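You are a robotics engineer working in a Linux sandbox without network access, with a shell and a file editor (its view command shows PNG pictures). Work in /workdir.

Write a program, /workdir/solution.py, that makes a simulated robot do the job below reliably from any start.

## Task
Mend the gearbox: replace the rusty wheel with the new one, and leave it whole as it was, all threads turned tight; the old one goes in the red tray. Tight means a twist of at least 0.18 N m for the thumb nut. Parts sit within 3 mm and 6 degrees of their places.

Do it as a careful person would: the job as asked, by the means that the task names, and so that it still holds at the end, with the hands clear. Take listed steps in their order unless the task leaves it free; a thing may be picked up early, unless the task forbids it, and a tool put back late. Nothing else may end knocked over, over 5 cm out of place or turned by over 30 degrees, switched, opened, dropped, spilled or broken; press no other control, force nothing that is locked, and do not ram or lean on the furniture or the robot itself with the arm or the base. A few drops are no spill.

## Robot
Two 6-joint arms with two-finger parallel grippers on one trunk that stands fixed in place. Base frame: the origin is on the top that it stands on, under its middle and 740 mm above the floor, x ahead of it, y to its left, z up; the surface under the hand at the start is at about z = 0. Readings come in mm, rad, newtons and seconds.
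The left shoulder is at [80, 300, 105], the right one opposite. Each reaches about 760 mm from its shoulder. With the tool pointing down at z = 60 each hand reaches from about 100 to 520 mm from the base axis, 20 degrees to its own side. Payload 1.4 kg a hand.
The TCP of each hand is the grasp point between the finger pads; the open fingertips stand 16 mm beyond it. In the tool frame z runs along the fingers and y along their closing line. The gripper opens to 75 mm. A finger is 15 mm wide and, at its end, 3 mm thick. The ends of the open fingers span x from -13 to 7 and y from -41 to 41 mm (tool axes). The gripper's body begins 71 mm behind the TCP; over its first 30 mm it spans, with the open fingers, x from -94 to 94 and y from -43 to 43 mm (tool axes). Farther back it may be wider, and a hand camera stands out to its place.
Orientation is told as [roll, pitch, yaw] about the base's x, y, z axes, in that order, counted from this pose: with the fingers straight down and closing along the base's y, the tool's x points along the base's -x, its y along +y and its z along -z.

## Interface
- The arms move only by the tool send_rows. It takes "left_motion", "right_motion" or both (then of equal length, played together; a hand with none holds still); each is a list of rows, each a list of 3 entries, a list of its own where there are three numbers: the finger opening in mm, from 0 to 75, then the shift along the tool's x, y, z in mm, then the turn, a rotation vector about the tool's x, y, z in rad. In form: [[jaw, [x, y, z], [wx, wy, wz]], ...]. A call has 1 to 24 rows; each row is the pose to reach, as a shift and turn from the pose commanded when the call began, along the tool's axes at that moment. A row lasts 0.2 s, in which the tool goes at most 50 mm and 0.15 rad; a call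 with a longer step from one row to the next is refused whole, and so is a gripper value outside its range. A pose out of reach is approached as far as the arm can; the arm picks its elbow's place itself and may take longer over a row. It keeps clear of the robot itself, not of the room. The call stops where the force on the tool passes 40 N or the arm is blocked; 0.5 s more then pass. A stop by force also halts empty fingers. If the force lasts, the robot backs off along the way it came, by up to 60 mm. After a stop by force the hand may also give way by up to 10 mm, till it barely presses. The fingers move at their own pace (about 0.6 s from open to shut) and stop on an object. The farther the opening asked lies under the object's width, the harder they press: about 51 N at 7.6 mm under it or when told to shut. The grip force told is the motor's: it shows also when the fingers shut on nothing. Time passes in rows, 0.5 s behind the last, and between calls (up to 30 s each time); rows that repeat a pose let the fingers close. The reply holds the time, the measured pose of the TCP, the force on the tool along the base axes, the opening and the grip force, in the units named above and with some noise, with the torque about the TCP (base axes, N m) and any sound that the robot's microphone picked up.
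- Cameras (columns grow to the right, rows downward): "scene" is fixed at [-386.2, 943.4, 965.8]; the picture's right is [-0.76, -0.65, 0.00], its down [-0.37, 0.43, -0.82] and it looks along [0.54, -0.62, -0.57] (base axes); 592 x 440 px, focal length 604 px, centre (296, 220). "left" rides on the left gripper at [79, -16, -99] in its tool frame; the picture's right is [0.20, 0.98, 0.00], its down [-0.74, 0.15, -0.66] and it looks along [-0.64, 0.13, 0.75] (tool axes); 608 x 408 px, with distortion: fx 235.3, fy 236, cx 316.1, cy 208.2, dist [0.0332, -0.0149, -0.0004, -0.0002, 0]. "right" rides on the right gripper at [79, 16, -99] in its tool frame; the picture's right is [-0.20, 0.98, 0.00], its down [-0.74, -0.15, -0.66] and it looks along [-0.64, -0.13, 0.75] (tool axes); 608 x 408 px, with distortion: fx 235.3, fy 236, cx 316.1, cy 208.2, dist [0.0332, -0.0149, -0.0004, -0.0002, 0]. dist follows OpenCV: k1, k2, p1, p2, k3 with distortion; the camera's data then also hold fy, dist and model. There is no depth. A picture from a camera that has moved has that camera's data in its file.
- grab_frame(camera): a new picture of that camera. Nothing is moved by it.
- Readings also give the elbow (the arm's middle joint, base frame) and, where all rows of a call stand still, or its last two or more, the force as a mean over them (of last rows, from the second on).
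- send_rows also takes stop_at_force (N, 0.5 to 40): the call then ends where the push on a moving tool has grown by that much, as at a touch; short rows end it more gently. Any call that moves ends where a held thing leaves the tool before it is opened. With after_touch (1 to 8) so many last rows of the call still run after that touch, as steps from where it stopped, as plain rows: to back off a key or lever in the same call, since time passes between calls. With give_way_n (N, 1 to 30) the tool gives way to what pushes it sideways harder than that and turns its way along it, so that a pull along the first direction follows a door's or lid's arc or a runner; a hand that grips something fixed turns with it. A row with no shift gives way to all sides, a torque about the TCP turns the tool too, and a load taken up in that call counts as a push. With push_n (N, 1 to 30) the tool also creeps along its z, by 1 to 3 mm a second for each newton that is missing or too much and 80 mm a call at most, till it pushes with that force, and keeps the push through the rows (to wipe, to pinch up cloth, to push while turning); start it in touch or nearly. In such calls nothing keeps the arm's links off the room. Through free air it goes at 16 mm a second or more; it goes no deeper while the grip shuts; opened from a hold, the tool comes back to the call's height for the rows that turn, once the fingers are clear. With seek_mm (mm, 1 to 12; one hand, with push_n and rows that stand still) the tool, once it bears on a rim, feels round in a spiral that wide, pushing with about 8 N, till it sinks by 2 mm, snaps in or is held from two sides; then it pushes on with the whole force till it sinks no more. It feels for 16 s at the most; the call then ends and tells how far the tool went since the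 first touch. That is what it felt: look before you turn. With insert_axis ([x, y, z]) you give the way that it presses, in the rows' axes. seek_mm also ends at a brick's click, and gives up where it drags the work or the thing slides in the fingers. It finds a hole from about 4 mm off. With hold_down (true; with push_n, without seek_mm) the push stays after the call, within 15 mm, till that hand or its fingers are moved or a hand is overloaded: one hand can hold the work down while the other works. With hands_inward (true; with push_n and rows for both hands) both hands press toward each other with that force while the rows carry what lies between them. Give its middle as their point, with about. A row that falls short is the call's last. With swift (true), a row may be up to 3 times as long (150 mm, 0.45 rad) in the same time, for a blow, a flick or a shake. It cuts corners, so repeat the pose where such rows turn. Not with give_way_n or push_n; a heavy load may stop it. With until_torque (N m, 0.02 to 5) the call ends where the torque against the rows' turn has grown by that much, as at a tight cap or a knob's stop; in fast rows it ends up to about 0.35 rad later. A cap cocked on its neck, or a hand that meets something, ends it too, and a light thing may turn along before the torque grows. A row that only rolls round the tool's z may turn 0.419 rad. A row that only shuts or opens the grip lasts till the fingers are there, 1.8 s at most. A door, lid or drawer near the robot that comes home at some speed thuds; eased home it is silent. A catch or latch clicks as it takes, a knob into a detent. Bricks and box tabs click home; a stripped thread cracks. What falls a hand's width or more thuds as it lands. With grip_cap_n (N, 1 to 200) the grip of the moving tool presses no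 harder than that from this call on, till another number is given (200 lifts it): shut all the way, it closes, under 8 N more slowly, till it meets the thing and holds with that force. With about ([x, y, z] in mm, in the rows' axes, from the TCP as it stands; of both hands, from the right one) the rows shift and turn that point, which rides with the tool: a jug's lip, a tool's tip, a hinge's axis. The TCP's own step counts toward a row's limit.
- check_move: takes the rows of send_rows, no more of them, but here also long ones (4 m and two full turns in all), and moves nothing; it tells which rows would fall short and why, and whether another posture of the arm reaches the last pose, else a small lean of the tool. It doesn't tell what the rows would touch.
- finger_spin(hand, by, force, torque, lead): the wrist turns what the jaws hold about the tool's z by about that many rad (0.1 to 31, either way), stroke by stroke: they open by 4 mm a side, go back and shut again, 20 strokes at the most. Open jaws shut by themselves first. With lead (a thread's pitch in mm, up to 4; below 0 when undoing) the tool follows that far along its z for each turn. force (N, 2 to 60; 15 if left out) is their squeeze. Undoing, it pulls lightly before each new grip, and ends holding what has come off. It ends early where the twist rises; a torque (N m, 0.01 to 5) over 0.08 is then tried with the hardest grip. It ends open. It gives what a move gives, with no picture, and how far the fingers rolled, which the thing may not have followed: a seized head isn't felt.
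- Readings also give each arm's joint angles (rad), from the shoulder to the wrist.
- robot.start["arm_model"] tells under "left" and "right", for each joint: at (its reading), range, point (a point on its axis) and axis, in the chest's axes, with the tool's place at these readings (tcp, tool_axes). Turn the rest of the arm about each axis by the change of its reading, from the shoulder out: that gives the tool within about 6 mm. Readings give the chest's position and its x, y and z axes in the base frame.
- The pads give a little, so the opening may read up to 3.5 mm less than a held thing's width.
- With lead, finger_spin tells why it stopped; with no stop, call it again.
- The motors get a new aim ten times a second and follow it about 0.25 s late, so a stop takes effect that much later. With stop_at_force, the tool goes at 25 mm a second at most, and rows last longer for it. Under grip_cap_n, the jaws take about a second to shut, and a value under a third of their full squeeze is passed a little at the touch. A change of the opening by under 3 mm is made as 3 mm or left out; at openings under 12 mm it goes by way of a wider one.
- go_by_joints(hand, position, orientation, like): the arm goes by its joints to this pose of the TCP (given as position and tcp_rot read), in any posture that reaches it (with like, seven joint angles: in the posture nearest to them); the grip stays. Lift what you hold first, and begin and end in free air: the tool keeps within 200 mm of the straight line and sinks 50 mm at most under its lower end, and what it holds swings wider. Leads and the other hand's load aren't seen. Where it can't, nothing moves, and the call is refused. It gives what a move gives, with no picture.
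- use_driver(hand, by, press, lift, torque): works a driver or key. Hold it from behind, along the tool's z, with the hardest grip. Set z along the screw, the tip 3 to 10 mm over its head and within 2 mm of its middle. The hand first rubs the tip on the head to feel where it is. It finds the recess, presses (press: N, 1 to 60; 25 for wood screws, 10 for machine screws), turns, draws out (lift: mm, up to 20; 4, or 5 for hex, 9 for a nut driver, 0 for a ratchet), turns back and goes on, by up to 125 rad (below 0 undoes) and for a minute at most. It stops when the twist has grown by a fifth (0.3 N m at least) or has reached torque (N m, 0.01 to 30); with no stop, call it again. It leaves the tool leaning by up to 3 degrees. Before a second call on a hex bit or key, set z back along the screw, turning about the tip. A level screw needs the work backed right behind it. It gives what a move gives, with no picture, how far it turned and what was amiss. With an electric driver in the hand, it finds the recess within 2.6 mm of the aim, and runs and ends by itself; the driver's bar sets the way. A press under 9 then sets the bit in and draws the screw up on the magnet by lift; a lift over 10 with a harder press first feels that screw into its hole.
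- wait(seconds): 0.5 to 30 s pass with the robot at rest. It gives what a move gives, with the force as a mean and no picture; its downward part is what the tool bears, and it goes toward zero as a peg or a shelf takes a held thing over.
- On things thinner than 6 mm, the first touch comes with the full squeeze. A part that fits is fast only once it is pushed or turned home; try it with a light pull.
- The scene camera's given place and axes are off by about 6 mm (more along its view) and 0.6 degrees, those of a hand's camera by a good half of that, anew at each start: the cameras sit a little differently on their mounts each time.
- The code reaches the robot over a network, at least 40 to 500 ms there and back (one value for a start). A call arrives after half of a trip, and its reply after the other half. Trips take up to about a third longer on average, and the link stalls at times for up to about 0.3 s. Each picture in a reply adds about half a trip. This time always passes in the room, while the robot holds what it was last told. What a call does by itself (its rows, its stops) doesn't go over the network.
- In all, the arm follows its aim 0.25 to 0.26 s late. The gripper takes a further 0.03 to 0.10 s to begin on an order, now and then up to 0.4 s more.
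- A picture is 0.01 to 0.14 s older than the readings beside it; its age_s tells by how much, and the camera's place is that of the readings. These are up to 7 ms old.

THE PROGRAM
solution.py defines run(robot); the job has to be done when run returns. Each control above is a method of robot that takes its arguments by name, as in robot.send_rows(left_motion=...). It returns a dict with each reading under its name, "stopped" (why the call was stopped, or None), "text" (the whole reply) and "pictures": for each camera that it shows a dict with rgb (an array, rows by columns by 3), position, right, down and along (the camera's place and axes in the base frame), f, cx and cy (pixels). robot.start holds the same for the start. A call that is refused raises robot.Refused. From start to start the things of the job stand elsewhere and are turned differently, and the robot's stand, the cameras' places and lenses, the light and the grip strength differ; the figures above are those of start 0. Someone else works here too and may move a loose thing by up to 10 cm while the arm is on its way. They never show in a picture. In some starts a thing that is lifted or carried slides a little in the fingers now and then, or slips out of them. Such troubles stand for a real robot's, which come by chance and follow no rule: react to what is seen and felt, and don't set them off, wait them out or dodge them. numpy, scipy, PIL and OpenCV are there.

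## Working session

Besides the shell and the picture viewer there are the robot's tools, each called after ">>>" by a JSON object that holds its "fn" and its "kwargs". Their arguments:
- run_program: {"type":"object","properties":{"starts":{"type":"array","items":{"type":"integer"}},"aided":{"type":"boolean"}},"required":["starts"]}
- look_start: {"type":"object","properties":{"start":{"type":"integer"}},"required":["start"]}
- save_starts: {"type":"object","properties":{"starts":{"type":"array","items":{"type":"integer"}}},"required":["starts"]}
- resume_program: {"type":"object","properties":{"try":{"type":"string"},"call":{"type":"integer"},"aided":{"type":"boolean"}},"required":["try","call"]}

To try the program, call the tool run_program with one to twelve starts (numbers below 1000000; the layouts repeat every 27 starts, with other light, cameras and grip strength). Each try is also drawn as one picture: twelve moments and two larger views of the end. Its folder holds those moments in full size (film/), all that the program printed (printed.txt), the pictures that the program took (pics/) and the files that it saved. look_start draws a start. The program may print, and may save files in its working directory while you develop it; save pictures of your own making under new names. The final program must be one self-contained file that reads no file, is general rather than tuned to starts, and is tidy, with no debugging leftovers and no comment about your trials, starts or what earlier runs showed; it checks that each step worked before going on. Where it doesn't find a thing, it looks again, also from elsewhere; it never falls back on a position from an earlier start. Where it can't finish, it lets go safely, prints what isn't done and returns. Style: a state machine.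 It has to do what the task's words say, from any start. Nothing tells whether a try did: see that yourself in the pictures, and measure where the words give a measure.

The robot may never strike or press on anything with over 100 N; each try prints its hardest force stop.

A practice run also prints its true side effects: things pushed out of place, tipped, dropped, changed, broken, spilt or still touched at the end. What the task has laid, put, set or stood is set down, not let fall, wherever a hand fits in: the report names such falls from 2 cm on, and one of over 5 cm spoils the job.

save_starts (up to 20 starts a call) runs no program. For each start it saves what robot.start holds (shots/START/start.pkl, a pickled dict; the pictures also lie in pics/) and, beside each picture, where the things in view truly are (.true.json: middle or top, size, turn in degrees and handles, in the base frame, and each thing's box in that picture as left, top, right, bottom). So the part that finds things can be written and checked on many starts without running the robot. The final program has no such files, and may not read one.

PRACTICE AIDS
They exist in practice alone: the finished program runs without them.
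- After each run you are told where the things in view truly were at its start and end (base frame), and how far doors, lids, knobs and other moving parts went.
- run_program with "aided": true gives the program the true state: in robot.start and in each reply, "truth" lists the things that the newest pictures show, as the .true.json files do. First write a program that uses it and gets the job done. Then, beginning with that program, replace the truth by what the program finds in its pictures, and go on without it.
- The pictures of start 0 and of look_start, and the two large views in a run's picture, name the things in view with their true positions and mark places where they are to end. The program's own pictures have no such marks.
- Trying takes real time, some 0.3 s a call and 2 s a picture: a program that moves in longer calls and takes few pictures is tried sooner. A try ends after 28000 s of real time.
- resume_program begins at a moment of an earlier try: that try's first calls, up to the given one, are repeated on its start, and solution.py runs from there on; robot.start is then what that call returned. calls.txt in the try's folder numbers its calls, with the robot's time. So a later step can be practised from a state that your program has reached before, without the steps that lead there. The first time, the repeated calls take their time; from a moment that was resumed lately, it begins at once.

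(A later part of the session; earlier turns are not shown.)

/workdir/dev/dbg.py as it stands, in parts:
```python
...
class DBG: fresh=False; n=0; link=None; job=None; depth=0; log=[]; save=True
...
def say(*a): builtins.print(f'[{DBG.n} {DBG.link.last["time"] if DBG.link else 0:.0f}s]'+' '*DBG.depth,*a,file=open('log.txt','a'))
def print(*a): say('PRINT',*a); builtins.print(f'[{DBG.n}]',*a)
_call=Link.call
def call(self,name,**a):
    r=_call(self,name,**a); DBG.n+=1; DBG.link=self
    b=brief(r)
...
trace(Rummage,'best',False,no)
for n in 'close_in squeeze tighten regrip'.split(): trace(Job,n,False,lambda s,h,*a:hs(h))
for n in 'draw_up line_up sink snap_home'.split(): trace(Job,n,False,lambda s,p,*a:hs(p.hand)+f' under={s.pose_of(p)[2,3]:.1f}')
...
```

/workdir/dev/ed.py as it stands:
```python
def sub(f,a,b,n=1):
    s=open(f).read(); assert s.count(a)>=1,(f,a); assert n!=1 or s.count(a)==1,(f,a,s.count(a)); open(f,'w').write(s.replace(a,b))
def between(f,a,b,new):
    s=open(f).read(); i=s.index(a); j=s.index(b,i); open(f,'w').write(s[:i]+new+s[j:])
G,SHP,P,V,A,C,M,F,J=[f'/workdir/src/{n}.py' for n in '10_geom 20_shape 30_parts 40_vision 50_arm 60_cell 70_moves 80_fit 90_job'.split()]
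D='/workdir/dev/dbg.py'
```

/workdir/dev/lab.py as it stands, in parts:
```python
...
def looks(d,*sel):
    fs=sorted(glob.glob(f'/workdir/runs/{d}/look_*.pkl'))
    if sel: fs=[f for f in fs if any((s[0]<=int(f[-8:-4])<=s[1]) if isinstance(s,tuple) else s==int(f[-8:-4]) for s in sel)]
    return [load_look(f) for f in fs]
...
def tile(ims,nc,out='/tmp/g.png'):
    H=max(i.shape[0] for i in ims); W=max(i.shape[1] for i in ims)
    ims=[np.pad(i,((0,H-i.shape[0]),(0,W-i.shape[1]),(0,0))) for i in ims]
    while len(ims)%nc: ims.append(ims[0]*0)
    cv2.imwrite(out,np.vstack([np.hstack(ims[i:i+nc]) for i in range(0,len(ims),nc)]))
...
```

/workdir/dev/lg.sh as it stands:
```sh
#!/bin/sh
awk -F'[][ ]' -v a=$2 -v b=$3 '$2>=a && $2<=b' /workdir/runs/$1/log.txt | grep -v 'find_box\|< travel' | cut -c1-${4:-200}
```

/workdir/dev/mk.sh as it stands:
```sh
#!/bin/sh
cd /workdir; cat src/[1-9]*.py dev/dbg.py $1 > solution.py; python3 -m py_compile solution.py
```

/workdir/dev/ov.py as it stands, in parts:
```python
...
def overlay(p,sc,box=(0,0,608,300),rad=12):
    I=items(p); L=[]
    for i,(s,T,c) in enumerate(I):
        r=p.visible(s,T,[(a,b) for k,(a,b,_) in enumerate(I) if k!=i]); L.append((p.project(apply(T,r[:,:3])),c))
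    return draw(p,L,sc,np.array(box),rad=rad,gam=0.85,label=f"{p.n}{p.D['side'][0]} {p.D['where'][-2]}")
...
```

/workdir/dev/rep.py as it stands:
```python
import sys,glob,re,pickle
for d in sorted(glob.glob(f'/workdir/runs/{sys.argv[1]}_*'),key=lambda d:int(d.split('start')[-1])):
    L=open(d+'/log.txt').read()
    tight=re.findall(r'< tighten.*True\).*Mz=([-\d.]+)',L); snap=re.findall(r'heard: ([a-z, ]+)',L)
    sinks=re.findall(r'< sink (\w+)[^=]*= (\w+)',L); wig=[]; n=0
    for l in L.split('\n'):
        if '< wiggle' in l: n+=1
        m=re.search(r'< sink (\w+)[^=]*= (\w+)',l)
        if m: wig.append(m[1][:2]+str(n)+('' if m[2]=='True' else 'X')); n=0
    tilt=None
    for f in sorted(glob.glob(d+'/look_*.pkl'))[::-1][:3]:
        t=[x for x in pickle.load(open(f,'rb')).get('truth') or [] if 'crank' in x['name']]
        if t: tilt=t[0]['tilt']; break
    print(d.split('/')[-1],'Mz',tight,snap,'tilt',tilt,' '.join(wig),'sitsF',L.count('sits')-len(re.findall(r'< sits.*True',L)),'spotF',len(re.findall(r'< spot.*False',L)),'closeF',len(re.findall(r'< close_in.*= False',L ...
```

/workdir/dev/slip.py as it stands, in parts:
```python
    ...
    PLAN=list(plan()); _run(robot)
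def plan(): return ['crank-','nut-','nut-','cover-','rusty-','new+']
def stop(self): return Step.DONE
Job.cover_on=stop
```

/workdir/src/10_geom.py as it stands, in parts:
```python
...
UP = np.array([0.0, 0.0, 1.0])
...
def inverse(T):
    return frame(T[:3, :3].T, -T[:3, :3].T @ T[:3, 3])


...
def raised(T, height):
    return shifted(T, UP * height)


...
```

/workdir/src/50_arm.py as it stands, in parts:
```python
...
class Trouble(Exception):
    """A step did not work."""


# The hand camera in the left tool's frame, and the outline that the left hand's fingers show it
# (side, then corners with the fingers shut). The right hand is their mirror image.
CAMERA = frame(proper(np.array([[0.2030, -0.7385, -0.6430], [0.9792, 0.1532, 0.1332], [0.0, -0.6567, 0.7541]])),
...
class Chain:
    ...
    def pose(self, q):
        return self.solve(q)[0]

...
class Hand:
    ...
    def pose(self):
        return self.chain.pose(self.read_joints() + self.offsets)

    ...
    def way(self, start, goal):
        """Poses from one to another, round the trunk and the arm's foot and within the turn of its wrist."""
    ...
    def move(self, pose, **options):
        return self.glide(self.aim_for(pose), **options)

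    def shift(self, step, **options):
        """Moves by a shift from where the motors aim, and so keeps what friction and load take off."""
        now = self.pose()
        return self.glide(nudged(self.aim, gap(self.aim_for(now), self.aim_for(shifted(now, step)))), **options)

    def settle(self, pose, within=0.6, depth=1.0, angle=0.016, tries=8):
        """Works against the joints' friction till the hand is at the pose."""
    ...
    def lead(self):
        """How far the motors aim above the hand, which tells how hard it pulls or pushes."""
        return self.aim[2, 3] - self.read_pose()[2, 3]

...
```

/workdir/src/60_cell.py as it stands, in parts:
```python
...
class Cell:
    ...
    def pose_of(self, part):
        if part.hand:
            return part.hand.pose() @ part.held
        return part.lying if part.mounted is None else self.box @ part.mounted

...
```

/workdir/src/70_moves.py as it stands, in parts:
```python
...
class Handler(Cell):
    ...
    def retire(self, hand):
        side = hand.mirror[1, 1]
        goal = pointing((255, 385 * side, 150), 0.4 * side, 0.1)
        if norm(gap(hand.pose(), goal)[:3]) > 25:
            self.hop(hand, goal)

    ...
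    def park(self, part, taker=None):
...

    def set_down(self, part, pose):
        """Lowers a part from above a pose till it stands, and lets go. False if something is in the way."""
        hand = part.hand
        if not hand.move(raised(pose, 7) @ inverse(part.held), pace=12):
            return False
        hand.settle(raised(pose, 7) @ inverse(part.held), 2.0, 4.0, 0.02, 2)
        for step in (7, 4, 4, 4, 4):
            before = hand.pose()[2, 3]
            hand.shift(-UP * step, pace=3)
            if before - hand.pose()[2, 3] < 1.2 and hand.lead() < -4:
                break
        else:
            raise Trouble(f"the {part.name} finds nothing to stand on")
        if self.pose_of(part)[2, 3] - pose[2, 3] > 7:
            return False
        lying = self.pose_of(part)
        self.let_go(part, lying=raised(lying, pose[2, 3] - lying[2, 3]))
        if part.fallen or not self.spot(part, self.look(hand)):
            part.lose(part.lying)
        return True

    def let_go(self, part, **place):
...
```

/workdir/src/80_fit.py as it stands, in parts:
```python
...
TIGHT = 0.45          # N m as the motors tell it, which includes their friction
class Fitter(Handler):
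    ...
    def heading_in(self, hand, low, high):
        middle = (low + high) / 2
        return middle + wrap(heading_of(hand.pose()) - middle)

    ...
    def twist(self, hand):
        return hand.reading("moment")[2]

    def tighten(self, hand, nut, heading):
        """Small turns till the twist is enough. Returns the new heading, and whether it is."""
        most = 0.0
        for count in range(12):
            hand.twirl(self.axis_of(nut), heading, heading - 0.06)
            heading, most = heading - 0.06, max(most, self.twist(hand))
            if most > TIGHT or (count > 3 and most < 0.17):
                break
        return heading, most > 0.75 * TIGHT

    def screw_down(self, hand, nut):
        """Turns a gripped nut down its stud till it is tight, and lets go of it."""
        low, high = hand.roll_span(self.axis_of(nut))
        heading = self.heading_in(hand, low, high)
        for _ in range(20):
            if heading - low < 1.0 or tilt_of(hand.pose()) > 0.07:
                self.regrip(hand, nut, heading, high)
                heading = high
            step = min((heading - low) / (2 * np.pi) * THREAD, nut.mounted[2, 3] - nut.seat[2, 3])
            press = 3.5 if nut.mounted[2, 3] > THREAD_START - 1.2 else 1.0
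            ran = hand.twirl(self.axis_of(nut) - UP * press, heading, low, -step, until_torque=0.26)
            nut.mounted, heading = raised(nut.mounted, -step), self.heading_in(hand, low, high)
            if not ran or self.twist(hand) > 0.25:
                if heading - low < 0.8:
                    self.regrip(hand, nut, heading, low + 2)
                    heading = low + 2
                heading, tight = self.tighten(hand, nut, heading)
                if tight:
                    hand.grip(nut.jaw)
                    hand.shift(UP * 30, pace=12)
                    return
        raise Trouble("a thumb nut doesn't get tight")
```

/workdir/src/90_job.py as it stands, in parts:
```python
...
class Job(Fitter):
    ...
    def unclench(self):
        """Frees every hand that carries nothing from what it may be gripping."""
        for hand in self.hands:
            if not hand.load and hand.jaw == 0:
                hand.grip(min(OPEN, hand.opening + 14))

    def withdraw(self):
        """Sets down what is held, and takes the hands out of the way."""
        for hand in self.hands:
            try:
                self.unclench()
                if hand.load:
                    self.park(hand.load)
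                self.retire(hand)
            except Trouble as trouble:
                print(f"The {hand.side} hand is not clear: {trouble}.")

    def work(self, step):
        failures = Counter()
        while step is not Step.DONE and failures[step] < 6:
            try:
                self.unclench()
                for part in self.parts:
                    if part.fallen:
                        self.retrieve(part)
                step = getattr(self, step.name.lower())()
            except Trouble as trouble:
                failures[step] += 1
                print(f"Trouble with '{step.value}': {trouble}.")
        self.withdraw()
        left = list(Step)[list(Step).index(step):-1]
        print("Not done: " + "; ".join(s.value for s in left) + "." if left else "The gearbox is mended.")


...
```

```bash
cd /workdir && python3 - <<'E'
exec(open('dev/ed.py').read())
sub(F,'''"""Small turns till the twist is enough. Returns the new heading, and whether it is."""''','''"""Small turns till the twist is enough. Returns the new heading and the greatest twist."""''')
sub(F,"        return heading, most > 0.75 * TIGHT\n","        return heading, most\n")
sub(F,'''        heading = self.heading_in(hand, low, high)
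        for _ in range(20):
''','''        heading, slips = self.heading_in(hand, low, high), 0
        for _ in range(22):
''')
sub(F,'''                if heading - low < 0.8:
''','''                if heading - low < 0.8 or slips:
''')
sub(F,'''                heading, tight = self.tighten(hand, nut, heading)
                if tight:
''','''                heading, twist = self.tighten(hand, nut, heading)
                slips += twist > 0.75 * TIGHT
                if twist > TIGHT or slips > 2:
''')
between(M,"    def set_down(self, part, pose):","        if self.pose_of(part)[2, 3] - pose[2, 3] > 7:",'''    def touch_down(self, hand, steps):
        """Lowers a hand by steps till it bears on something. False if it never does."""
        for step in steps:
            before = hand.pose()[2, 3]
            hand.shift(-UP * step, pace=3)
            if before - hand.pose()[2, 3] < 1.2 and hand.lead() < -4:
                return True
        return False

    def set_down(self, part, pose):
        """Lowers a part from above a pose till it stands, and lets go. False if something is in the way."""
        hand = part.hand
        if not hand.move(raised(pose, 7) @ inverse(part.held), pace=12):
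            return False
        hand.settle(raised(pose, 7) @ inverse(part.held), 2.0, 4.0, 0.02, 2)
        if not self.touch_down(hand, (7, 4, 4, 4, 4)):
            raise Trouble(f"the {part.name} finds nothing to stand on")
''')
between(J,"    def withdraw(self):","    def work(",'''    def withdraw(self):
        """Sets down what is held, on bare table or else right where it is, and takes the hands out of the way."""
        for hand in self.hands:
            try:
                self.unclench()
                with suppress(Trouble):
                    if hand.load:
                        self.park(hand.load)
                if hand.load and self.touch_down(hand, [5] * 40):
                    self.let_go(hand.load, lying=self.pose_of(hand.load))
                self.retire(hand)
            except FAULTS as trouble:
                print(f"The {hand.side} hand is not clear: {trouble}.")

''')
sub(J,"            except Trouble as trouble:\n                failures","            except FAULTS as trouble:\n                failures")
sub(A,'''    """A step did not work."""
''','''    """A step did not work."""


FAULTS = (Trouble, ArithmeticError, LookupError, ValueError, cv2.error)   # a fit to a bad picture may fail, too
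''')
s=open('dev/slip.py').read()
s=s[:s.index("def plan()")]+'''def plan():
    p=list(RND.choice(['crank-','nut-','cover-','rusty-','new+','cover+','nut+','nut+','crank+'],3,replace=False)); builtins.print('PLAN',[str(x) for x in p]); return p
'''
open('dev/slip.py','w').write(s)
E
grep -n "LinAlgError" -r $(python3 -c "import numpy,os;print(os.path.dirname(numpy.__file__))")/linalg/_linalg.py | head -2; sed -i "s/trace(Job,n,False,lambda s,h,\*a:hs(h))/trace(Job,n,False,lambda s,h,*a:hs(h))/" dev/dbg.py; sed -i "s/tight=re.findall(r'< tighten.\*True\\\\).\*Mz=(\[-\\\\d.\]+)',L)/tight=re.findall(r'< tighten.*, ([\\\\d.]+)\\\\) ',L)/" dev/rep.py; grep -n "tight=" dev/rep.py | cut -c1-120; sh dev/mk.sh dev/slip.py
```

```text
15:           'matrix_rank', 'LinAlgError', 'multi_dot', 'trace', 'diagonal',
133:class LinAlgError(ValueError):
4:    tight=re.findall(r'< tighten.*, ([\d.]+)\) ',L); snap=re.findall(r'heard: ([a-z, ]+)',L)
```

```bash
cd /workdir && python3 - <<'E'
exec(open('dev/ed.py').read())
sub(D,"def print(*a): say('PRINT',*a); builtins.print(f'[{DBG.n}]',*a)","def print(*a):\n    e=sys.exc_info()[1]\n    if e is not None and not isinstance(e,Trouble): a=a+(traceback.format_exc(),)\n    say('PRINT',*a); builtins.print(f'[{DBG.n}]',*a)")
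E
sh dev/mk.sh dev/slip.py
```

```text
(no output)
```

>>> {"fn": "run_program", "kwargs": {"starts": [2,4,9,11,15,59], "aided": true}}

```text
start 2: the program ran to its end; ended at 1349 s after 723 calls; force stops 0; side effects: none; picture: runs/026_start2/film.png
truly, at the start (base frame, mm): gearbox housing middle [206.0, -7.0, 29.0], turned -107.0 degrees; new wheel middle [217.0, 217.0, 17.0], turned 59.0 degrees; gear cover middle [163.0, 6.0, 53.0], turned -107.0 degrees; thumb nut middle [191.0, 74.0, 55.0], turned -107.0 degrees; thumb nut middle [149.0, -67.0, 55.0], turned -107.0 degrees; crank middle [212.0, -32.0, 76.0], turned -92.0 degrees; rusty wheel middle [176.0, 24.0, 45.0], turned -107.0 degrees; scrap top [450.0, -321.0, 4.0], turned -106.0 degrees; green parts tray middle [372.0, 300.0, 6.0], turned -119.0 degrees; red tray middle [450.0, -321.0, 16.0], turned -106.0 degrees; opener leaflet middle [574.0, 364.0, 133.0], turned -91.0 degrees; yellow t-shirt middle [568.0, -33.0, 38.0], its own corners (two of the hem, then the upper outer ends) [[653.0, -44.0, 2.0], [563.0, -60.0, 2.0], [550.0, 67.0, 1.0], [625.0, -108.0, 2.0]], the middle of its top edge [479.0, 27.0, 1.0], 17% lying open
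truly, at the end (base frame, mm): gearbox housing middle [206.0, -7.0, 29.0], turned -107.0 degrees; new wheel middle [177.0, 24.0, 45.0], turned 43.0 degrees; gear cover middle [162.0, 5.0, 53.0], turned -107.0 degrees; thumb nut middle [191.0, 74.0, 55.0], turned 136.0 degrees; thumb nut middle [149.0, -67.0, 55.0], turned -72.0 degrees; crank middle [211.0, -32.0, 76.0], turned -92.0 degrees; rusty wheel middle [445.0, -315.0, 21.0], turned -149.0 degrees; scrap top [450.0, -321.0, 4.0], turned -106.0 degrees; green parts tray middle [372.0, 300.0, 6.0], turned -119.0 degrees; red tray middle [450.0, -321.0, 16.0], turned -106.0 degrees; opener leaflet middle [574.0, 364.0, 133.0], turned -91.0 degrees
PLAN ['nut+', 'nut-', 'new+']
[119] Trouble with 'take off the thumb nuts': the thumb nut has slipped out.
[140] Trouble with 'take off the thumb nuts': a thumb nut doesn't turn.
[316] Trouble with 'put in the new wheel': the new wheel has slipped out.
[419] Trouble with 'turn the thumb nuts on tight': the thumb nut has slipped out.
[723] The gearbox is mended.
[723] END 1348.6

start 4: the program ran to its end; ended at 1699 s after 879 calls; force stops 0; side effects: none; picture: runs/026_start4/film.png
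truly, at the start (base frame, mm): gearbox housing middle [284.0, 46.0, 29.0], turned -111.0 degrees; new wheel middle [433.0, 267.0, 17.0], turned -7.0 degrees; gear cover middle [241.0, 62.0, 53.0], turned -111.0 degrees; thumb nut middle [275.0, 129.0, 55.0], turned -111.0 degrees; thumb nut middle [223.0, -10.0, 55.0], turned -111.0 degrees; crank middle [288.0, 21.0, 76.0], turned -96.0 degrees; rusty wheel middle [256.0, 79.0, 45.0], turned -111.0 degrees; scrap top [396.0, -238.0, 4.0], turned -97.0 degrees; red tray middle [396.0, -238.0, 16.0], turned -97.0 degrees; green parts tray middle [357.0, 387.0, 6.0], turned -87.0 degrees; opener leaflet middle [595.0, 402.0, 133.0], turned -91.0 degrees; yellow t-shirt middle [568.0, 67.0, 38.0], its own corners (two of the hem, then the upper outer ends) [[653.0, 56.0, 2.0], [563.0, 40.0, 2.0], [550.0, 167.0, 1.0], [625.0, -8.0, 2.0]], the middle of its top edge [479.0, 127.0, 1.0], 17% lying open
truly, at the end (base frame, mm): gearbox housing middle [284.0, 46.0, 29.0], turned -111.0 degrees; new wheel middle [257.0, 79.0, 45.0], turned -51.0 degrees; gear cover middle [242.0, 61.0, 53.0], turned -111.0 degrees; thumb nut middle [275.0, 128.0, 55.0], turned -28.0 degrees; thumb nut middle [223.0, -10.0, 55.0], turned -145.0 degrees; crank middle [288.0, 20.0, 76.0], turned -96.0 degrees; rusty wheel middle [395.0, -239.0, 21.0], turned -119.0 degrees; scrap top [396.0, -238.0, 4.0], turned -97.0 degrees; green parts tray middle [357.0, 387.0, 6.0], turned -87.0 degrees; red tray middle [396.0, -238.0, 16.0], turned -97.0 degrees; opener leaflet middle [595.0, 402.0, 133.0], turned -91.0 degrees
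PLAN ['cover+', 'nut-', 'crank+']
[126] Trouble with 'take off the thumb nuts': the thumb nut has slipped out.
[359] Trouble with 'put the cover back': the cover has slipped out.
[677] Trouble with 'put the crank back': the crank has slipped out.
[753] Trouble with 'put the crank back': the crank has slipped out.
[879] The gearbox is mended.
[879] END 1698.8

start 9: the program ran to its end; ended at 853 s after 307 calls; force stops 0; side effects: oh cover is still touched; picture: runs/026_start9/film.png
truly, at the start (base frame, mm): gearbox housing middle [191.0, -30.0, 29.0], turned -86.0 degrees; new wheel middle [157.0, 158.0, 17.0], turned 66.0 degrees; gear cover middle [145.0, -33.0, 53.0], turned -86.0 degrees; thumb nut middle [149.0, 41.0, 55.0], turned -86.0 degrees; thumb nut middle [158.0, -106.0, 55.0], turned -86.0 degrees; crank middle [204.0, -51.0, 76.0], turned -71.0 degrees; rusty wheel middle [152.0, -11.0, 45.0], turned -86.0 degrees; scrap top [358.0, -297.0, 4.0], turned -106.0 degrees; red tray middle [358.0, -297.0, 16.0], turned -106.0 degrees; opener leaflet middle [534.0, 337.0, 133.0], turned -99.0 degrees; green parts tray middle [298.0, 232.0, 6.0], turned -63.0 degrees; yellow t-shirt middle [518.0, -33.0, 38.0], its own corners (two of the hem, then the upper outer ends) [[603.0, -44.0, 2.0], [513.0, -60.0, 2.0], [500.0, 67.0, 1.0], [575.0, -108.0, 2.0]], the middle of its top edge [429.0, 27.0, 1.0], 17% lying open
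truly, at the end (base frame, mm): gearbox housing middle [191.0, -30.0, 29.0], turned -86.0 degrees; brass gear middle [154.0, -53.0, 46.0], turned -72.0 degrees; new wheel middle [157.0, 158.0, 17.0], turned 66.0 degrees; gear cover middle [70.0, 0.0, 21.0], turned -98.0 degrees; thumb nut middle [234.0, 137.0, 9.0], turned 124.0 degrees; crank middle [348.0, 75.0, 19.0], turned -60.0 degrees; rusty wheel middle [152.0, -11.0, 45.0], turned -86.0 degrees; scrap top [358.0, -297.0, 4.0], turned -106.0 degrees; red tray middle [358.0, -297.0, 16.0], turned -106.0 degrees; green parts tray middle [298.0, 232.0, 6.0], turned -63.0 degrees; opener leaflet middle [534.0, 337.0, 133.0], turned -99.0 degrees; yellow t-shirt middle [518.0, -33.0, 38.0], its own corners (two of the hem, then the upper outer ends) [[603.0, -44.0, 2.0], [513.0, -60.0, 2.0], [500.0, 67.0, 1.0], [575.0, -108.0, 2.0]], the middle of its top edge [429.0, 27.0, 1.0], 17% lying open
PLAN ['cover-', 'cover+', 'crank+']
[230] Trouble with 'take off the cover': the cover has slipped out.
[257] Trouble with 'take off the cover': no hand can take the cover as it lies.
[269] Trouble with 'take off the cover': no hand can take the cover as it lies.
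[281] Trouble with 'take off the cover': no hand can take the cover as it lies.
[293] Trouble with 'take off the cover': no hand can take the cover as it lies.
[305] Trouble with 'take off the cover': no hand can take the cover as it lies.
[307] Not done: take off the cover; put the rusty wheel in the red tray; put in the new wheel; put the cover back; turn the thumb nuts on tight; put the crank back; look the work over.
[307] END 853.0

start 11: the program ran to its end; ended at 369 s after 200 calls; force stops 0; side effects: none; picture: runs/026_start11/film.png
truly, at the start (base frame, mm): gearbox housing middle [323.0, -159.0, 29.0], turned -77.0 degrees; new wheel middle [223.0, 231.0, 17.0], turned -99.0 degrees; gear cover middle [278.0, -169.0, 53.0], turned -77.0 degrees; thumb nut middle [269.0, -96.0, 55.0], turned -77.0 degrees; thumb nut middle [303.0, -240.0, 55.0], turned -77.0 degrees; crank middle [340.0, -177.0, 76.0], turned -62.0 degrees; rusty wheel middle [281.0, -147.0, 45.0], turned -77.0 degrees; scrap top [415.0, -430.0, 4.0], turned -52.0 degrees; red tray middle [415.0, -430.0, 16.0], turned -52.0 degrees; opener leaflet middle [613.0, 239.0, 133.0], turned -90.0 degrees; green parts tray middle [397.0, 98.0, 6.0], turned -89.0 degrees; yellow t-shirt middle [568.0, -133.0, 38.0], its own corners (two of the hem, then the upper outer ends) [[653.0, -144.0, 2.0], [563.0, -160.0, 2.0], [550.0, -33.0, 1.0], [625.0, -208.0, 2.0]], the middle of its top edge [479.0, -73.0, 1.0], 17% lying open
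truly, at the end (base frame, mm): gearbox housing middle [323.0, -159.0, 29.0], turned -77.0 degrees; brass gear middle [291.0, -189.0, 46.0], turned -61.0 degrees; new wheel middle [223.0, 231.0, 17.0], turned -99.0 degrees; gear cover middle [278.0, -169.0, 53.0], turned -77.0 degrees; thumb nut middle [269.0, -96.0, 55.0], turned -77.0 degrees; thumb nut middle [303.0, -240.0, 55.0], turned -77.0 degrees; crank middle [127.0, -25.0, 15.0], turned -19.0 degrees; rusty wheel middle [281.0, -147.0, 45.0], turned -77.0 degrees; scrap top [415.0, -430.0, 4.0], turned -52.0 degrees; red tray middle [415.0, -430.0, 16.0], turned -52.0 degrees; green parts tray middle [397.0, 98.0, 6.0], turned -89.0 degrees; opener leaflet middle [613.0, 239.0, 133.0], turned -90.0 degrees; yellow t-shirt middle [568.0, -133.0, 38.0], its own corners (two of the hem, then the upper outer ends) [[653.0, -144.0, 2.0], [563.0, -160.0, 2.0], [550.0, -33.0, 1.0], [625.0, -208.0, 2.0]], the middle of its top edge [479.0, -73.0, 1.0], 17% lying open
PLAN ['rusty-', 'nut+', 'crank-']
[46] Trouble with 'take off the crank': the crank has slipped out.
[93] Trouble with 'take off the crank': there is no room for the crank.
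[110] Trouble with 'take off the crank': there is no room for the crank.
[126] Trouble with 'take off the crank': there is no room for the crank.
[142] Trouble with 'take off the crank': there is no room for the crank.
[158] Trouble with 'take off the crank': there is no room for the crank.
[200] Not done: take off the crank; take off the thumb nuts; take off the cover; put the rusty wheel in the red tray; put in the new wheel; put the cover back; turn the thumb nuts on tight; put the crank back; look the work over.
[200] END 369.0

start 15: the program ran to its end; ended at 1501 s after 759 calls; force stops 0; side effects: none; picture: runs/026_start15/film.png
truly, at the start (base frame, mm): gearbox housing middle [245.0, 35.0, 29.0], turned -84.0 degrees; new wheel middle [397.0, 247.0, 27.0], turned -57.0 degrees; gear cover middle [199.0, 30.0, 53.0], turned -84.0 degrees; thumb nut middle [199.0, 104.0, 55.0], turned -84.0 degrees; thumb nut middle [216.0, -43.0, 55.0], turned -84.0 degrees; crank middle [259.0, 14.0, 76.0], turned -69.0 degrees; rusty wheel middle [205.0, 52.0, 45.0], turned -84.0 degrees; scrap top [440.0, -199.0, 4.0], turned -75.0 degrees; green parts tray middle [368.0, 260.0, 6.0], turned -93.0 degrees; red tray middle [440.0, -199.0, 16.0], turned -75.0 degrees; opener leaflet middle [574.0, 382.0, 133.0], turned -84.0 degrees; yellow t-shirt middle [568.0, -33.0, 38.0], its own corners (two of the hem, then the upper outer ends) [[653.0, -44.0, 2.0], [563.0, -60.0, 2.0], [550.0, 67.0, 1.0], [625.0, -108.0, 2.0]], the middle of its top edge [479.0, 27.0, 1.0], 17% lying open
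truly, at the end (base frame, mm): gearbox housing middle [245.0, 35.0, 29.0], turned -84.0 degrees; new wheel middle [205.0, 51.0, 45.0], turned -55.0 degrees; gear cover middle [199.0, 29.0, 53.0], turned -84.0 degrees; thumb nut middle [199.0, 104.0, 55.0], turned 174.0 degrees; thumb nut middle [216.0, -43.0, 55.0], turned 111.0 degrees; crank middle [259.0, 14.0, 76.0], turned -69.0 degrees; rusty wheel middle [437.0, -204.0, 21.0], turned -91.0 degrees; scrap top [440.0, -199.0, 4.0], turned -75.0 degrees; green parts tray middle [368.0, 260.0, 6.0], turned -93.0 degrees; red tray middle [440.0, -199.0, 16.0], turned -75.0 degrees; opener leaflet middle [574.0, 382.0, 133.0], turned -84.0 degrees
PLAN ['nut+', 'new+', 'crank-']
[48] Trouble with 'take off the crank': the crank has slipped out.
[310] Trouble with 'put in the new wheel': the new wheel has slipped out.
[476] Trouble with 'turn the thumb nuts on tight': the thumb nut has slipped out.
[759] The gearbox is mended.
[759] END 1500.4

start 59: the program ran to its end; ended at 1767 s after 835 calls; force stops 0; side effects: none; picture: runs/026_start59/film.png
truly, at the start (base frame, mm): gearbox housing middle [282.0, -30.0, 29.0], turned -137.0 degrees; new wheel middle [382.0, 333.0, 17.0], turned -54.0 degrees; gear cover middle [251.0, 4.0, 53.0], turned -137.0 degrees; thumb nut middle [311.0, 48.0, 55.0], turned -137.0 degrees; thumb nut middle [202.0, -52.0, 55.0], turned -137.0 degrees; crank middle [274.0, -54.0, 76.0], turned -122.0 degrees; rusty wheel middle [272.0, 12.0, 45.0], turned -137.0 degrees; scrap top [369.0, -352.0, 4.0], turned -69.0 degrees; red tray middle [369.0, -352.0, 16.0], turned -69.0 degrees; green parts tray middle [355.0, 238.0, 6.0], turned -91.0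 degrees; opener leaflet middle [582.0, 325.0, 133.0], turned -89.0 degrees; yellow t-shirt middle [568.0, -33.0, 38.0], its own corners (two of the hem, then the upper outer ends) [[653.0, -44.0, 2.0], [563.0, -60.0, 2.0], [550.0, 67.0, 1.0], [625.0, -108.0, 2.0]], the middle of its top edge [479.0, 27.0, 1.0], 17% lying open
truly, at the end (base frame, mm): gearbox housing middle [282.0, -30.0, 29.0], turned -137.0 degrees; brass gear middle [241.0, -16.0, 46.0], turned -122.0 degrees; new wheel middle [272.0, 12.0, 45.0], turned -108.0 degrees; gear cover middle [252.0, 5.0, 53.0], turned -138.0 degrees; thumb nut middle [311.0, 48.0, 55.0], turned -166.0 degrees; thumb nut middle [202.0, -52.0, 55.0], turned 56.0 degrees; crank middle [274.0, -53.0, 76.0], turned -122.0 degrees; rusty wheel middle [370.0, -346.0, 21.0], turned -149.0 degrees; scrap top [369.0, -352.0, 4.0], turned -69.0 degrees; red tray middle [369.0, -352.0, 16.0], turned -69.0 degrees; green parts tray middle [355.0, 238.0, 6.0], turned -91.0 degrees; opener leaflet middle [582.0, 325.0, 133.0], turned -89.0 degrees
PLAN ['rusty-', 'crank+', 'nut+']
[256] Trouble with 'put the rusty wheel in the red tray': the rusty wheel has slipped out.
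[405] Trouble with 'turn the thumb nuts on tight': the thumb nut has slipped out.
[684] Trouble with 'put the crank back': the crank has slipped out.
[835] The gearbox is mended.
[835] END 1766.8
```

```bash
cd /workdir && sh dev/lg.sh 026_start2 112 146 | grep -v follow; echo; sh dev/lg.sh 026_start4 677 770 | grep -v 'follow\|fit_held'; echo; sh dev/lg.sh 026_start11 46 95 | grep -v 'follow'|head -30; python3 dev/rep.py 026
```

```text
[112 238s]   < twirl [192.78  72.69  72.38] 1.06 -3.14 = True l p=[192.5  70.9  72.1] hd=-3.14 tilt=0.00 lead=[0.2 1.8 0.3] F=[0.1, 1.3, -0.5] Mz=0.06 jaw=40.9
[113 239s]   < squeeze left thumb nut = None l p=[193.2  72.3  72.1] hd=3.14 tilt=0.00 lead=[-0.4  0.5  0.3] F=[0.5, -1.8, 1.0] Mz=-0.01 jaw=28.0
[113 239s]   < regrip left thumb nut 1.06 -3.14 = None l p=[193.2  72.3  72.1] hd=3.14 tilt=0.00 lead=[-0.4  0.5  0.3] F=[0.5, -1.8, 1.0] Mz=-0.01 jaw=28.0
[115 247s]   < twirl [192.78  72.69  72.38] -3.14 1.06 0.84 = True l p=[193.   72.8  72.8] hd=1.05 tilt=0.01 lead=[-0.2 -0.1  0.4] F=[1.7, -2.0, 0.0] Mz=-0.04 jaw=28.0
[116 249s]   < tug left = 5.37 l p=[192.4  73.4  78.2] hd=1.06 tilt=0.01 lead=[ 0.5 -0.7  3.2] F=[0.6, 0.6, -1.3] Mz=0.01 jaw=28.0
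[117 250s]   < draw_up thumb nut 64 = True l p=[193.2  72.7  85.8] hd=1.06 tilt=0.01 lead=[-0.5 -0.   2.5] F=[0.4, 0.2, -1.5] Mz=-0.01 jaw=28.0 under=66.7
[117 250s]  > park thumb nut
[117 250s]   < parking_spot thumb nut left <-0.5,0.1,19.1 y168.2 t0.2v> left = (1.23, <285.0,195.0,0.0 y150.0 t0.0>) 
[117 250s]   FORCED SLIP nut- 3 of 28 [197.  85.  96.]
[119 253s] PRINT Trouble with 'take off the thumb nuts': the thumb nut has slipped out.
[120 254s] > retrieve thumb nut
[127 266s]  < best = (<194.9,72.0,53.2 y-164.9 t1.3>, 0.63) 
[127 266s]  < is_settled thumb nut = True <194.8,72.7,53.2 y-164.9 t0.0> askew 0.00
[127 266s] > nuts_off
[127 266s]  > unscrew thumb nut
[127 266s]   < choose_grip thumb nut None (0.00) = (left, <0.0,0.0,19.5 y135.0 t0.0v>) 
[135 282s]   < close_in left thumb nut <0.0,0.0,19.5 y135.0 t0.0v> = True l p=[195.   72.6  72.3] hd=-0.52 tilt=0.00 lead=[-0.5  1.6 -1.5] F=[1.3, -1.1, 1.5] Mz=-0.01 jaw=42.7
[137 288s]   < twirl [194.82  72.82  72.69] -0.52 -3.14 = True l p=[194.5  71.   73.3] hd=-3.13 tilt=0.01 lead=[ 0.2  2.  -0.6] F=[-0.3, -4.0, 1.2] Mz=0.02 jaw=42.7
[138 289s]   < squeeze left thumb nut = None l p=[194.8  71.3  72.4] hd=-3.14 tilt=0.00 lead=[-0.   1.7  0.2] F=[-0.5, -0.5, 0.0] Mz=0.06 jaw=28.7
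[138 289s]   < regrip left thumb nut -0.52 -3.14 = None l p=[194.8  71.3  72.4] hd=-3.14 tilt=0.00 lead=[-0.   1.7  0.2] F=[-0.5, -0.5, 0.0] Mz=0.06 jaw=28.7
[140 297s]   !! send_rows: stopped in row 3 (left hand): the held thing left the tool; the commanded pose is now the measured one
[140 297s]   < twirl [194.82  72.82  72.69] -3.14 1.06 0.84 = False l p=[216.5  72.9  72.4] hd=0.25 tilt=0.09 lead=[0. 0. 0.] F=[0.1, -0.5, 0.0] Mz=-0.01 jaw=0.0
[140 297s] PRINT Trouble with 'take off the thumb nuts': a thumb nut doesn't turn.
[141 298s] > nuts_off
[141 298s]  > unscrew thumb nut
[141 298s]   < choose_grip thumb nut None (0.00) = (left, <0.0,0.0,19.5 y135.0 t0.0v>) 

[677 1276s] PRINT Trouble with 'put the crank back': the crank has slipped out.
[678 1277s] > retrieve crank
[685 1289s]  < best = (<251.4,23.0,63.5 y-75.3 t82.4v>, 0.47) 
[685 1289s]  < is_settled crank = False <251.4,23.0,63.5 y-75.3 t82.4v> askew 1.62
[685 1289s]  > pick crank
[685 1289s]   < rescue_grip crank = (right, <-8.3,-4.4,17.4 y-150.0 t48.1v>) 
[698 1343s]   < close_in right crank <-8.3,-4.4,17.4 y-150.0 t48.1v> = True r p=[247.4   5.1  69.3] hd=1.40 tilt=0.91 lead=[-1.5 -1.1 -1.5] F=[2.3, 1.4, 0.2] Mz=-0.02 jaw=35.0
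[699 1349s]   < squeeze right crank = None r p=[247.3   5.2  69.5] hd=1.40 tilt=0.91 lead=[-1.5 -1.2 -1.7] F=[0.5, -0.2, -0.2] Mz=0.05 jaw=24.9
[702 1353s]   < draw_up crank 87.60 = True r p=[244.    1.9  96.2] hd=1.39 tilt=0.88 lead=[1.7 2.  6.9] F=[1.0, -0.7, -1.8] Mz=0.02 jaw=24.9 under=88.9
[702 1353s]  > park crank
[702 1353s]   < parking_spot crank right <-8.2,-4.6,16.1 y-150.5 t46.9v> right = (3.25, <285.0,-375.0,3.7 y60.2 t11.4>) 
[711 1369s]   < set_down crank <285.0,-375.0,3.7 y60.2 t11.4> = True 
[719 1393s]  < best = (<300.5,-364.5,12.8 y72.1 t89.4v>, 0.51) 
[719 1393s]  < is_settled crank = False <300.5,-364.5,12.8 y72.1 t89.4v> askew 1.58
[719 1393s]  > pick crank
[719 1393s]   < rescue_grip crank = (right, <-6.0,97.2,47.9 y-0.0 t48.1v>) 
[733 1436s]   < close_in right crank <-6.0,97.2,47.9 y-0.0 t48.1v> = False r p=[ 223.3 -282.7   22.2] hd=1.26 tilt=0.73 lead=[ -7.7 -14.8  -8.8] F=[-2.9, 8.2, 15.4] Mz=0.83 jaw=34.4
[741 1450s]   < best = (<301.1,-362.5,11.3 y71.7 t89.0>, 0.50) 
[741 1450s]   < rescue_grip crank = (right, <-6.9,97.2,46.6 y-0.0 t60.2v>) 
[749 1479s]   < close_in right crank <-6.9,97.2,46.6 y-0.0 t60.2v> = True r p=[ 220.8 -286.8   21.9] hd=1.25 tilt=0.49 lead=[ 0.1 -0.1 -1.3] F=[-0.8, 0.2, 1.2] Mz=-0.02 jaw=35.0
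[750 1485s]   < squeeze right crank = None r p=[ 220.8 -287.2   21.8] hd=1.25 tilt=0.49 lead=[ 0.1  0.3 -1.3] F=[-1.0, 0.5, 0.6] Mz=-0.02 jaw=28.8
[753 1488s]   !! send_rows: stopped in row 4 (right hand): the held thing left the tool; the commanded pose is now the measured one
[753 1488s] PRINT Trouble with 'put the crank back': the crank has slipped out.
[754 1490s] > retrieve crank
[762 1502s]  < best = (<300.9,-357.7,11.9 y73.3 t89.2>, 0.50) 
[762 1502s]  < is_settled crank = False <300.9,-357.7,11.9 y73.3 t89.2> askew 1.56
[762 1502s]  > pick crank
[762 1502s]   < rescue_grip crank = (right, <-6.9,97.2,46.6 y0.0 t60.2v>) 

[46 85s] PRINT Trouble with 'take off the crank': the crank has slipped out.
[47 86s] > retrieve crank
[54 100s]  < best = (<329.6,-347.8,15.5 y-90.5 t89.1v>, 0.55) 
[54 100s]  < is_settled crank = False <329.6,-347.8,15.5 y-90.5 t89.1v> askew 1.59
[54 100s]  > pick crank
[54 100s]   < rescue_grip crank = (right, <6.6,97.2,47.1 y180.0 t56.1v>) 
[73 132s]   < close_in right crank <6.6,97.2,47.1 y180.0 t56.1v> = True r p=[ 429.6 -305.9   27.1] hd=1.55 tilt=0.54 lead=[ 0.5 -1.4  1.8] F=[1.7, 1.2, -0.5] Mz=-0.02 jaw=35.1
[74 133s]   < squeeze right crank = None r p=[ 429.  -306.1   27.3] hd=1.55 tilt=0.54 lead=[ 1.  -1.2  1.7] F=[1.7, 1.1, -0.3] Mz=0.0 jaw=28.9
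[75 133s]   < fit_held crank . = 0.52 grip at [24.81 96.57 24.94] axis [-0.82  0.  ] yaw -179.6
[77 138s]   < draw_up crank 40.12 = True r p=[ 429.2 -306.3   54.5] hd=1.55 tilt=0.54 lead=[ 0.9 -0.8  5.3] F=[-0.7, 0.4, -1.3] Mz=-0.02 jaw=28.9 under=42.3
[77 138s]  > park crank
[77 138s]   < parking_spot crank right <6.8,96.6,46.9 y179.6 t55.1v> right = (inf, None) 
[79 143s]   < fit_held crank . = 0.45 grip at [24.89 96.58 24.92] axis [-0.82  0.  ] yaw -179.5
[79 143s]   < parking_spot crank right <6.8,96.7,46.9 y179.5 t55.0v> right = (inf, None) 
[81 146s]   < fit_held crank . = 0.50 grip at [24.95 96.59 24.75] axis [-0.82  0.  ] yaw -179.5
[81 146s]   < parking_spot crank right <6.7,96.7,46.8 y179.5 t55.2v> right = (inf, None) 
[83 150s]   < fit_held crank . = 0.54 grip at [24.52 96.68 25.09] axis [-0.82  0.  ] yaw -179.8
[83 150s]   < parking_spot crank right <6.9,96.7,46.9 y179.8 t55.2v> right = (inf, None) 
[85 153s]   < fit_held crank . = 0.52 grip at [24.96 96.49 25.07] axis [-0.82  0.01] yaw -179.5
[85 153s]   < parking_spot crank right <7.0,96.6,46.8 y179.5 t55.2v> right = (inf, None) 
[87 158s]   < fit_held crank . = 0.47 grip at [25.38 96.38 25.06] axis [-0.82  0.01] yaw -179.3
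[87 158s]   < parking_spot crank right <7.0,96.6,46.9 y179.3 t55.3v> right = (4.81, <105.0,60.0,2.7 y-135.6 t12.0>) 
[89 164s]   < fit_held crank . = 0.50 grip at [25.53 96.35 25.47] axis [-0.82  0.01] yaw -179.1
[89 164s]   < parking_spot crank right <7.4,96.8,46.7 y179.1 t55.4v> right = (7.90, <150.0,135.0,2.7 y-150.6 t11.9>) 
[91 167s]   < fit_held crank . = 0.51 grip at [25.54 96.49 25.85] axis [-0.83  0.01] yaw -179.2
[91 167s]   < parking_spot crank right <7.6,96.9,46.8 y179.2 t55.7v> right = (9.48, <105.0,105.0,2.7 y-75.6 t11.9>) 
[93 172s]   < fit_held crank . = 0.51 grip at [25.49 96.54 25.58] axis [-0.83  0.01] yaw -179.1
[93 172s] PRINT Trouble with 'take off the crank': there is no room for the crank.
[93 172s] > retrieve crank
[93 172s]  > park crank
026_start2 Mz ['0.46', '0.50'] ['pop', 'snap'] tilt 0 ne0 co0 th0 th0 cr0 sitsF 1 spotF 0 closeF 1 parks 6 trouble 4 other {'send_rows: stopped in row N (left hand): the held '}
026_start4 Mz ['0.46', '0.08', '0.38', '0.59'] ['pop', 'snap'] tilt 0 ne0 co0 th0 th0 cr0 sitsF 0 spotF 0 closeF 1 parks 8 trouble 4 other {'send_rows: stopped in row N (right hand): the held'}
026_start9 Mz [] ['pop'] tilt 11  sitsF 0 spotF 0 closeF 0 parks 4 trouble 6 other 
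026_start11 Mz [] ['pop'] tilt 56  sitsF 0 spotF 0 closeF 0 parks 7 trouble 6 other 
026_start15 Mz ['0.48', '0.46'] ['pop', 'snap'] tilt 0 ne0 co0 th0 th0 cr0 sitsF 0 spotF 0 closeF 0 parks 6 trouble 3 other 
026_start59 Mz ['0.46', '0.51'] ['pop', 'snap'] tilt 0 ne0 co0 th0 th0 cr0 sitsF 0 spotF 0 closeF 0 parks 7 trouble 3 other 
```

```bash
cd /workdir && sh dev/lg.sh 026_start11 93 200 | grep -v 'follow\|fit_held'|cut -c1-170 | head -50; cat > /tmp/m.py <<'E'
exec(open('/workdir/dev/ov.py').read().split("if __name__")[0])
P=looks('026_start11',(85,112))
ims=[]
for p in (P[1],P[4],P[-1]):
    b=np.unpackbits(p.D['extra']['bare'])[:101*241].reshape(101,241)[::-1,::-1]*255
    ims.append(cv2.resize(np.dstack([b]*3),None,fx=2.5,fy=2.5,interpolation=cv2.INTER_NEAREST))
ims+= [overlay(p,1,rad=6) for p in P[2:5]]
tile(ims,2)
E
python3 /tmp/m.py
```

```text
[93 172s] PRINT Trouble with 'take off the crank': there is no room for the crank.
[93 172s] > retrieve crank
[93 172s]  > park crank
[93 172s]   < parking_spot crank right <7.6,96.9,46.7 y179.1 t55.6v> right = (inf, None) 
[96 180s]   < parking_spot crank right <7.4,96.7,46.9 y179.2 t55.9v> right = (inf, None) 
[98 183s]   < parking_spot crank right <7.3,96.6,46.8 y179.5 t56.0v> right = (inf, None) 
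[100 187s]   < parking_spot crank right <7.3,96.6,46.9 y179.8 t55.9v> right = (7.19, <105.0,60.0,2.7 y-135.6 t12.0>) 
[102 191s]   < parking_spot crank right <7.8,96.7,46.7 y179.1 t56.1v> right = (inf, None) 
[104 197s]   < parking_spot crank right <7.6,96.7,46.8 y179.2 t56.2v> right = (inf, None) 
[106 200s]   < parking_spot crank right <7.5,96.6,46.8 y179.7 t56.0v> right = (inf, None) 
[108 204s]   < parking_spot crank right <7.4,96.7,47.0 y179.9 t56.0v> right = (inf, None) 
[110 207s] PRINT Trouble with 'take off the crank': there is no room for the crank.
[110 207s] > retrieve crank
[110 207s]  > park crank
[110 207s]   < parking_spot crank right <7.5,96.8,46.9 y179.1 t56.1v> right = (inf, None) 
[112 212s]   < parking_spot crank right <7.5,96.7,46.7 y179.6 t56.2v> right = (inf, None) 
[114 216s]   < parking_spot crank right <7.3,96.7,46.6 y179.7 t56.2v> right = (inf, None) 
[116 219s]   < parking_spot crank right <7.4,96.7,46.7 y-179.9 t56.0v> right = (6.65, <105.0,45.0,2.7 y-135.6 t11.9>) 
[118 223s]   < parking_spot crank right <7.8,96.7,46.5 y179.4 t56.2v> right = (inf, None) 
[120 229s]   < parking_spot crank right <7.6,96.7,46.6 y179.5 t56.3v> right = (inf, None) 
[122 233s]   < parking_spot crank right <7.5,96.7,46.6 y180.0 t56.2v> right = (inf, None) 
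[124 236s]   < parking_spot crank right <7.4,96.7,46.7 y-179.8 t56.1v> right = (inf, None) 
[126 239s] PRINT Trouble with 'take off the crank': there is no room for the crank.
[126 239s] > retrieve crank
[126 239s]  > park crank
[126 239s]   < parking_spot crank right <7.5,96.9,46.6 y179.4 t56.1v> right = (inf, None) 
[128 245s]   < parking_spot crank right <7.5,96.7,46.7 y179.7 t56.3v> right = (inf, None) 
[130 248s]   < parking_spot crank right <7.3,96.7,46.6 y179.9 t56.3v> right = (inf, None) 
[132 251s]   < parking_spot crank right <7.3,96.7,46.7 y-179.7 t56.2v> right = (inf, None) 
[134 254s]   < parking_spot crank right <7.5,96.8,46.6 y179.7 t56.3v> right = (7.03, <120.0,30.0,2.7 y-150.6 t11.9>) 
[136 258s]   < parking_spot crank right <7.7,96.9,46.5 y179.6 t56.3v> right = (inf, None) 
[138 263s]   < parking_spot crank right <7.6,96.8,46.6 y-179.7 t56.1v> right = (inf, None) 
[140 266s]   < parking_spot crank right <7.4,96.8,46.6 y-179.6 t56.1v> right = (inf, None) 
[142 270s] PRINT Trouble with 'take off the crank': there is no room for the crank.
[142 270s] > retrieve crank
[142 270s]  > park crank
[142 270s]   < parking_spot crank right <7.3,96.8,46.5 y179.6 t56.2v> right = (inf, None) 
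[144 275s]   < parking_spot crank right <7.4,96.7,46.6 y179.9 t56.3v> right = (inf, None) 
[146 278s]   < parking_spot crank right <7.3,96.7,46.5 y-179.9 t56.3v> right = (inf, None) 
[148 282s]   < parking_spot crank right <7.2,96.8,46.6 y-179.6 t56.2v> right = (inf, None) 
[150 284s]   < parking_spot crank right <7.4,96.8,46.6 y179.8 t56.3v> right = (inf, None) 
[152 289s]   < parking_spot crank right <7.3,96.7,46.6 y179.9 t56.3v> right = (inf, None) 
[154 293s]   < parking_spot crank right <7.2,96.7,46.5 y-179.7 t56.2v> right = (inf, None) 
[156 297s]   < parking_spot crank right <7.2,96.8,46.6 y-179.6 t56.1v> right = (inf, None) 
[158 300s] PRINT Trouble with 'take off the crank': there is no room for the crank.
[158 300s] > withdraw
[158 300s]  > park crank
[158 300s]   < parking_spot crank right <7.4,96.9,46.5 y179.7 t56.1v> right = (inf, None) 
[160 305s]   < parking_spot crank right <7.3,96.7,46.6 y180.0 t56.2v> right = (inf, None) 
[162 309s]   < parking_spot crank right <7.2,96.7,46.5 y-180.0 t56.2v> right = (inf, None) 
```

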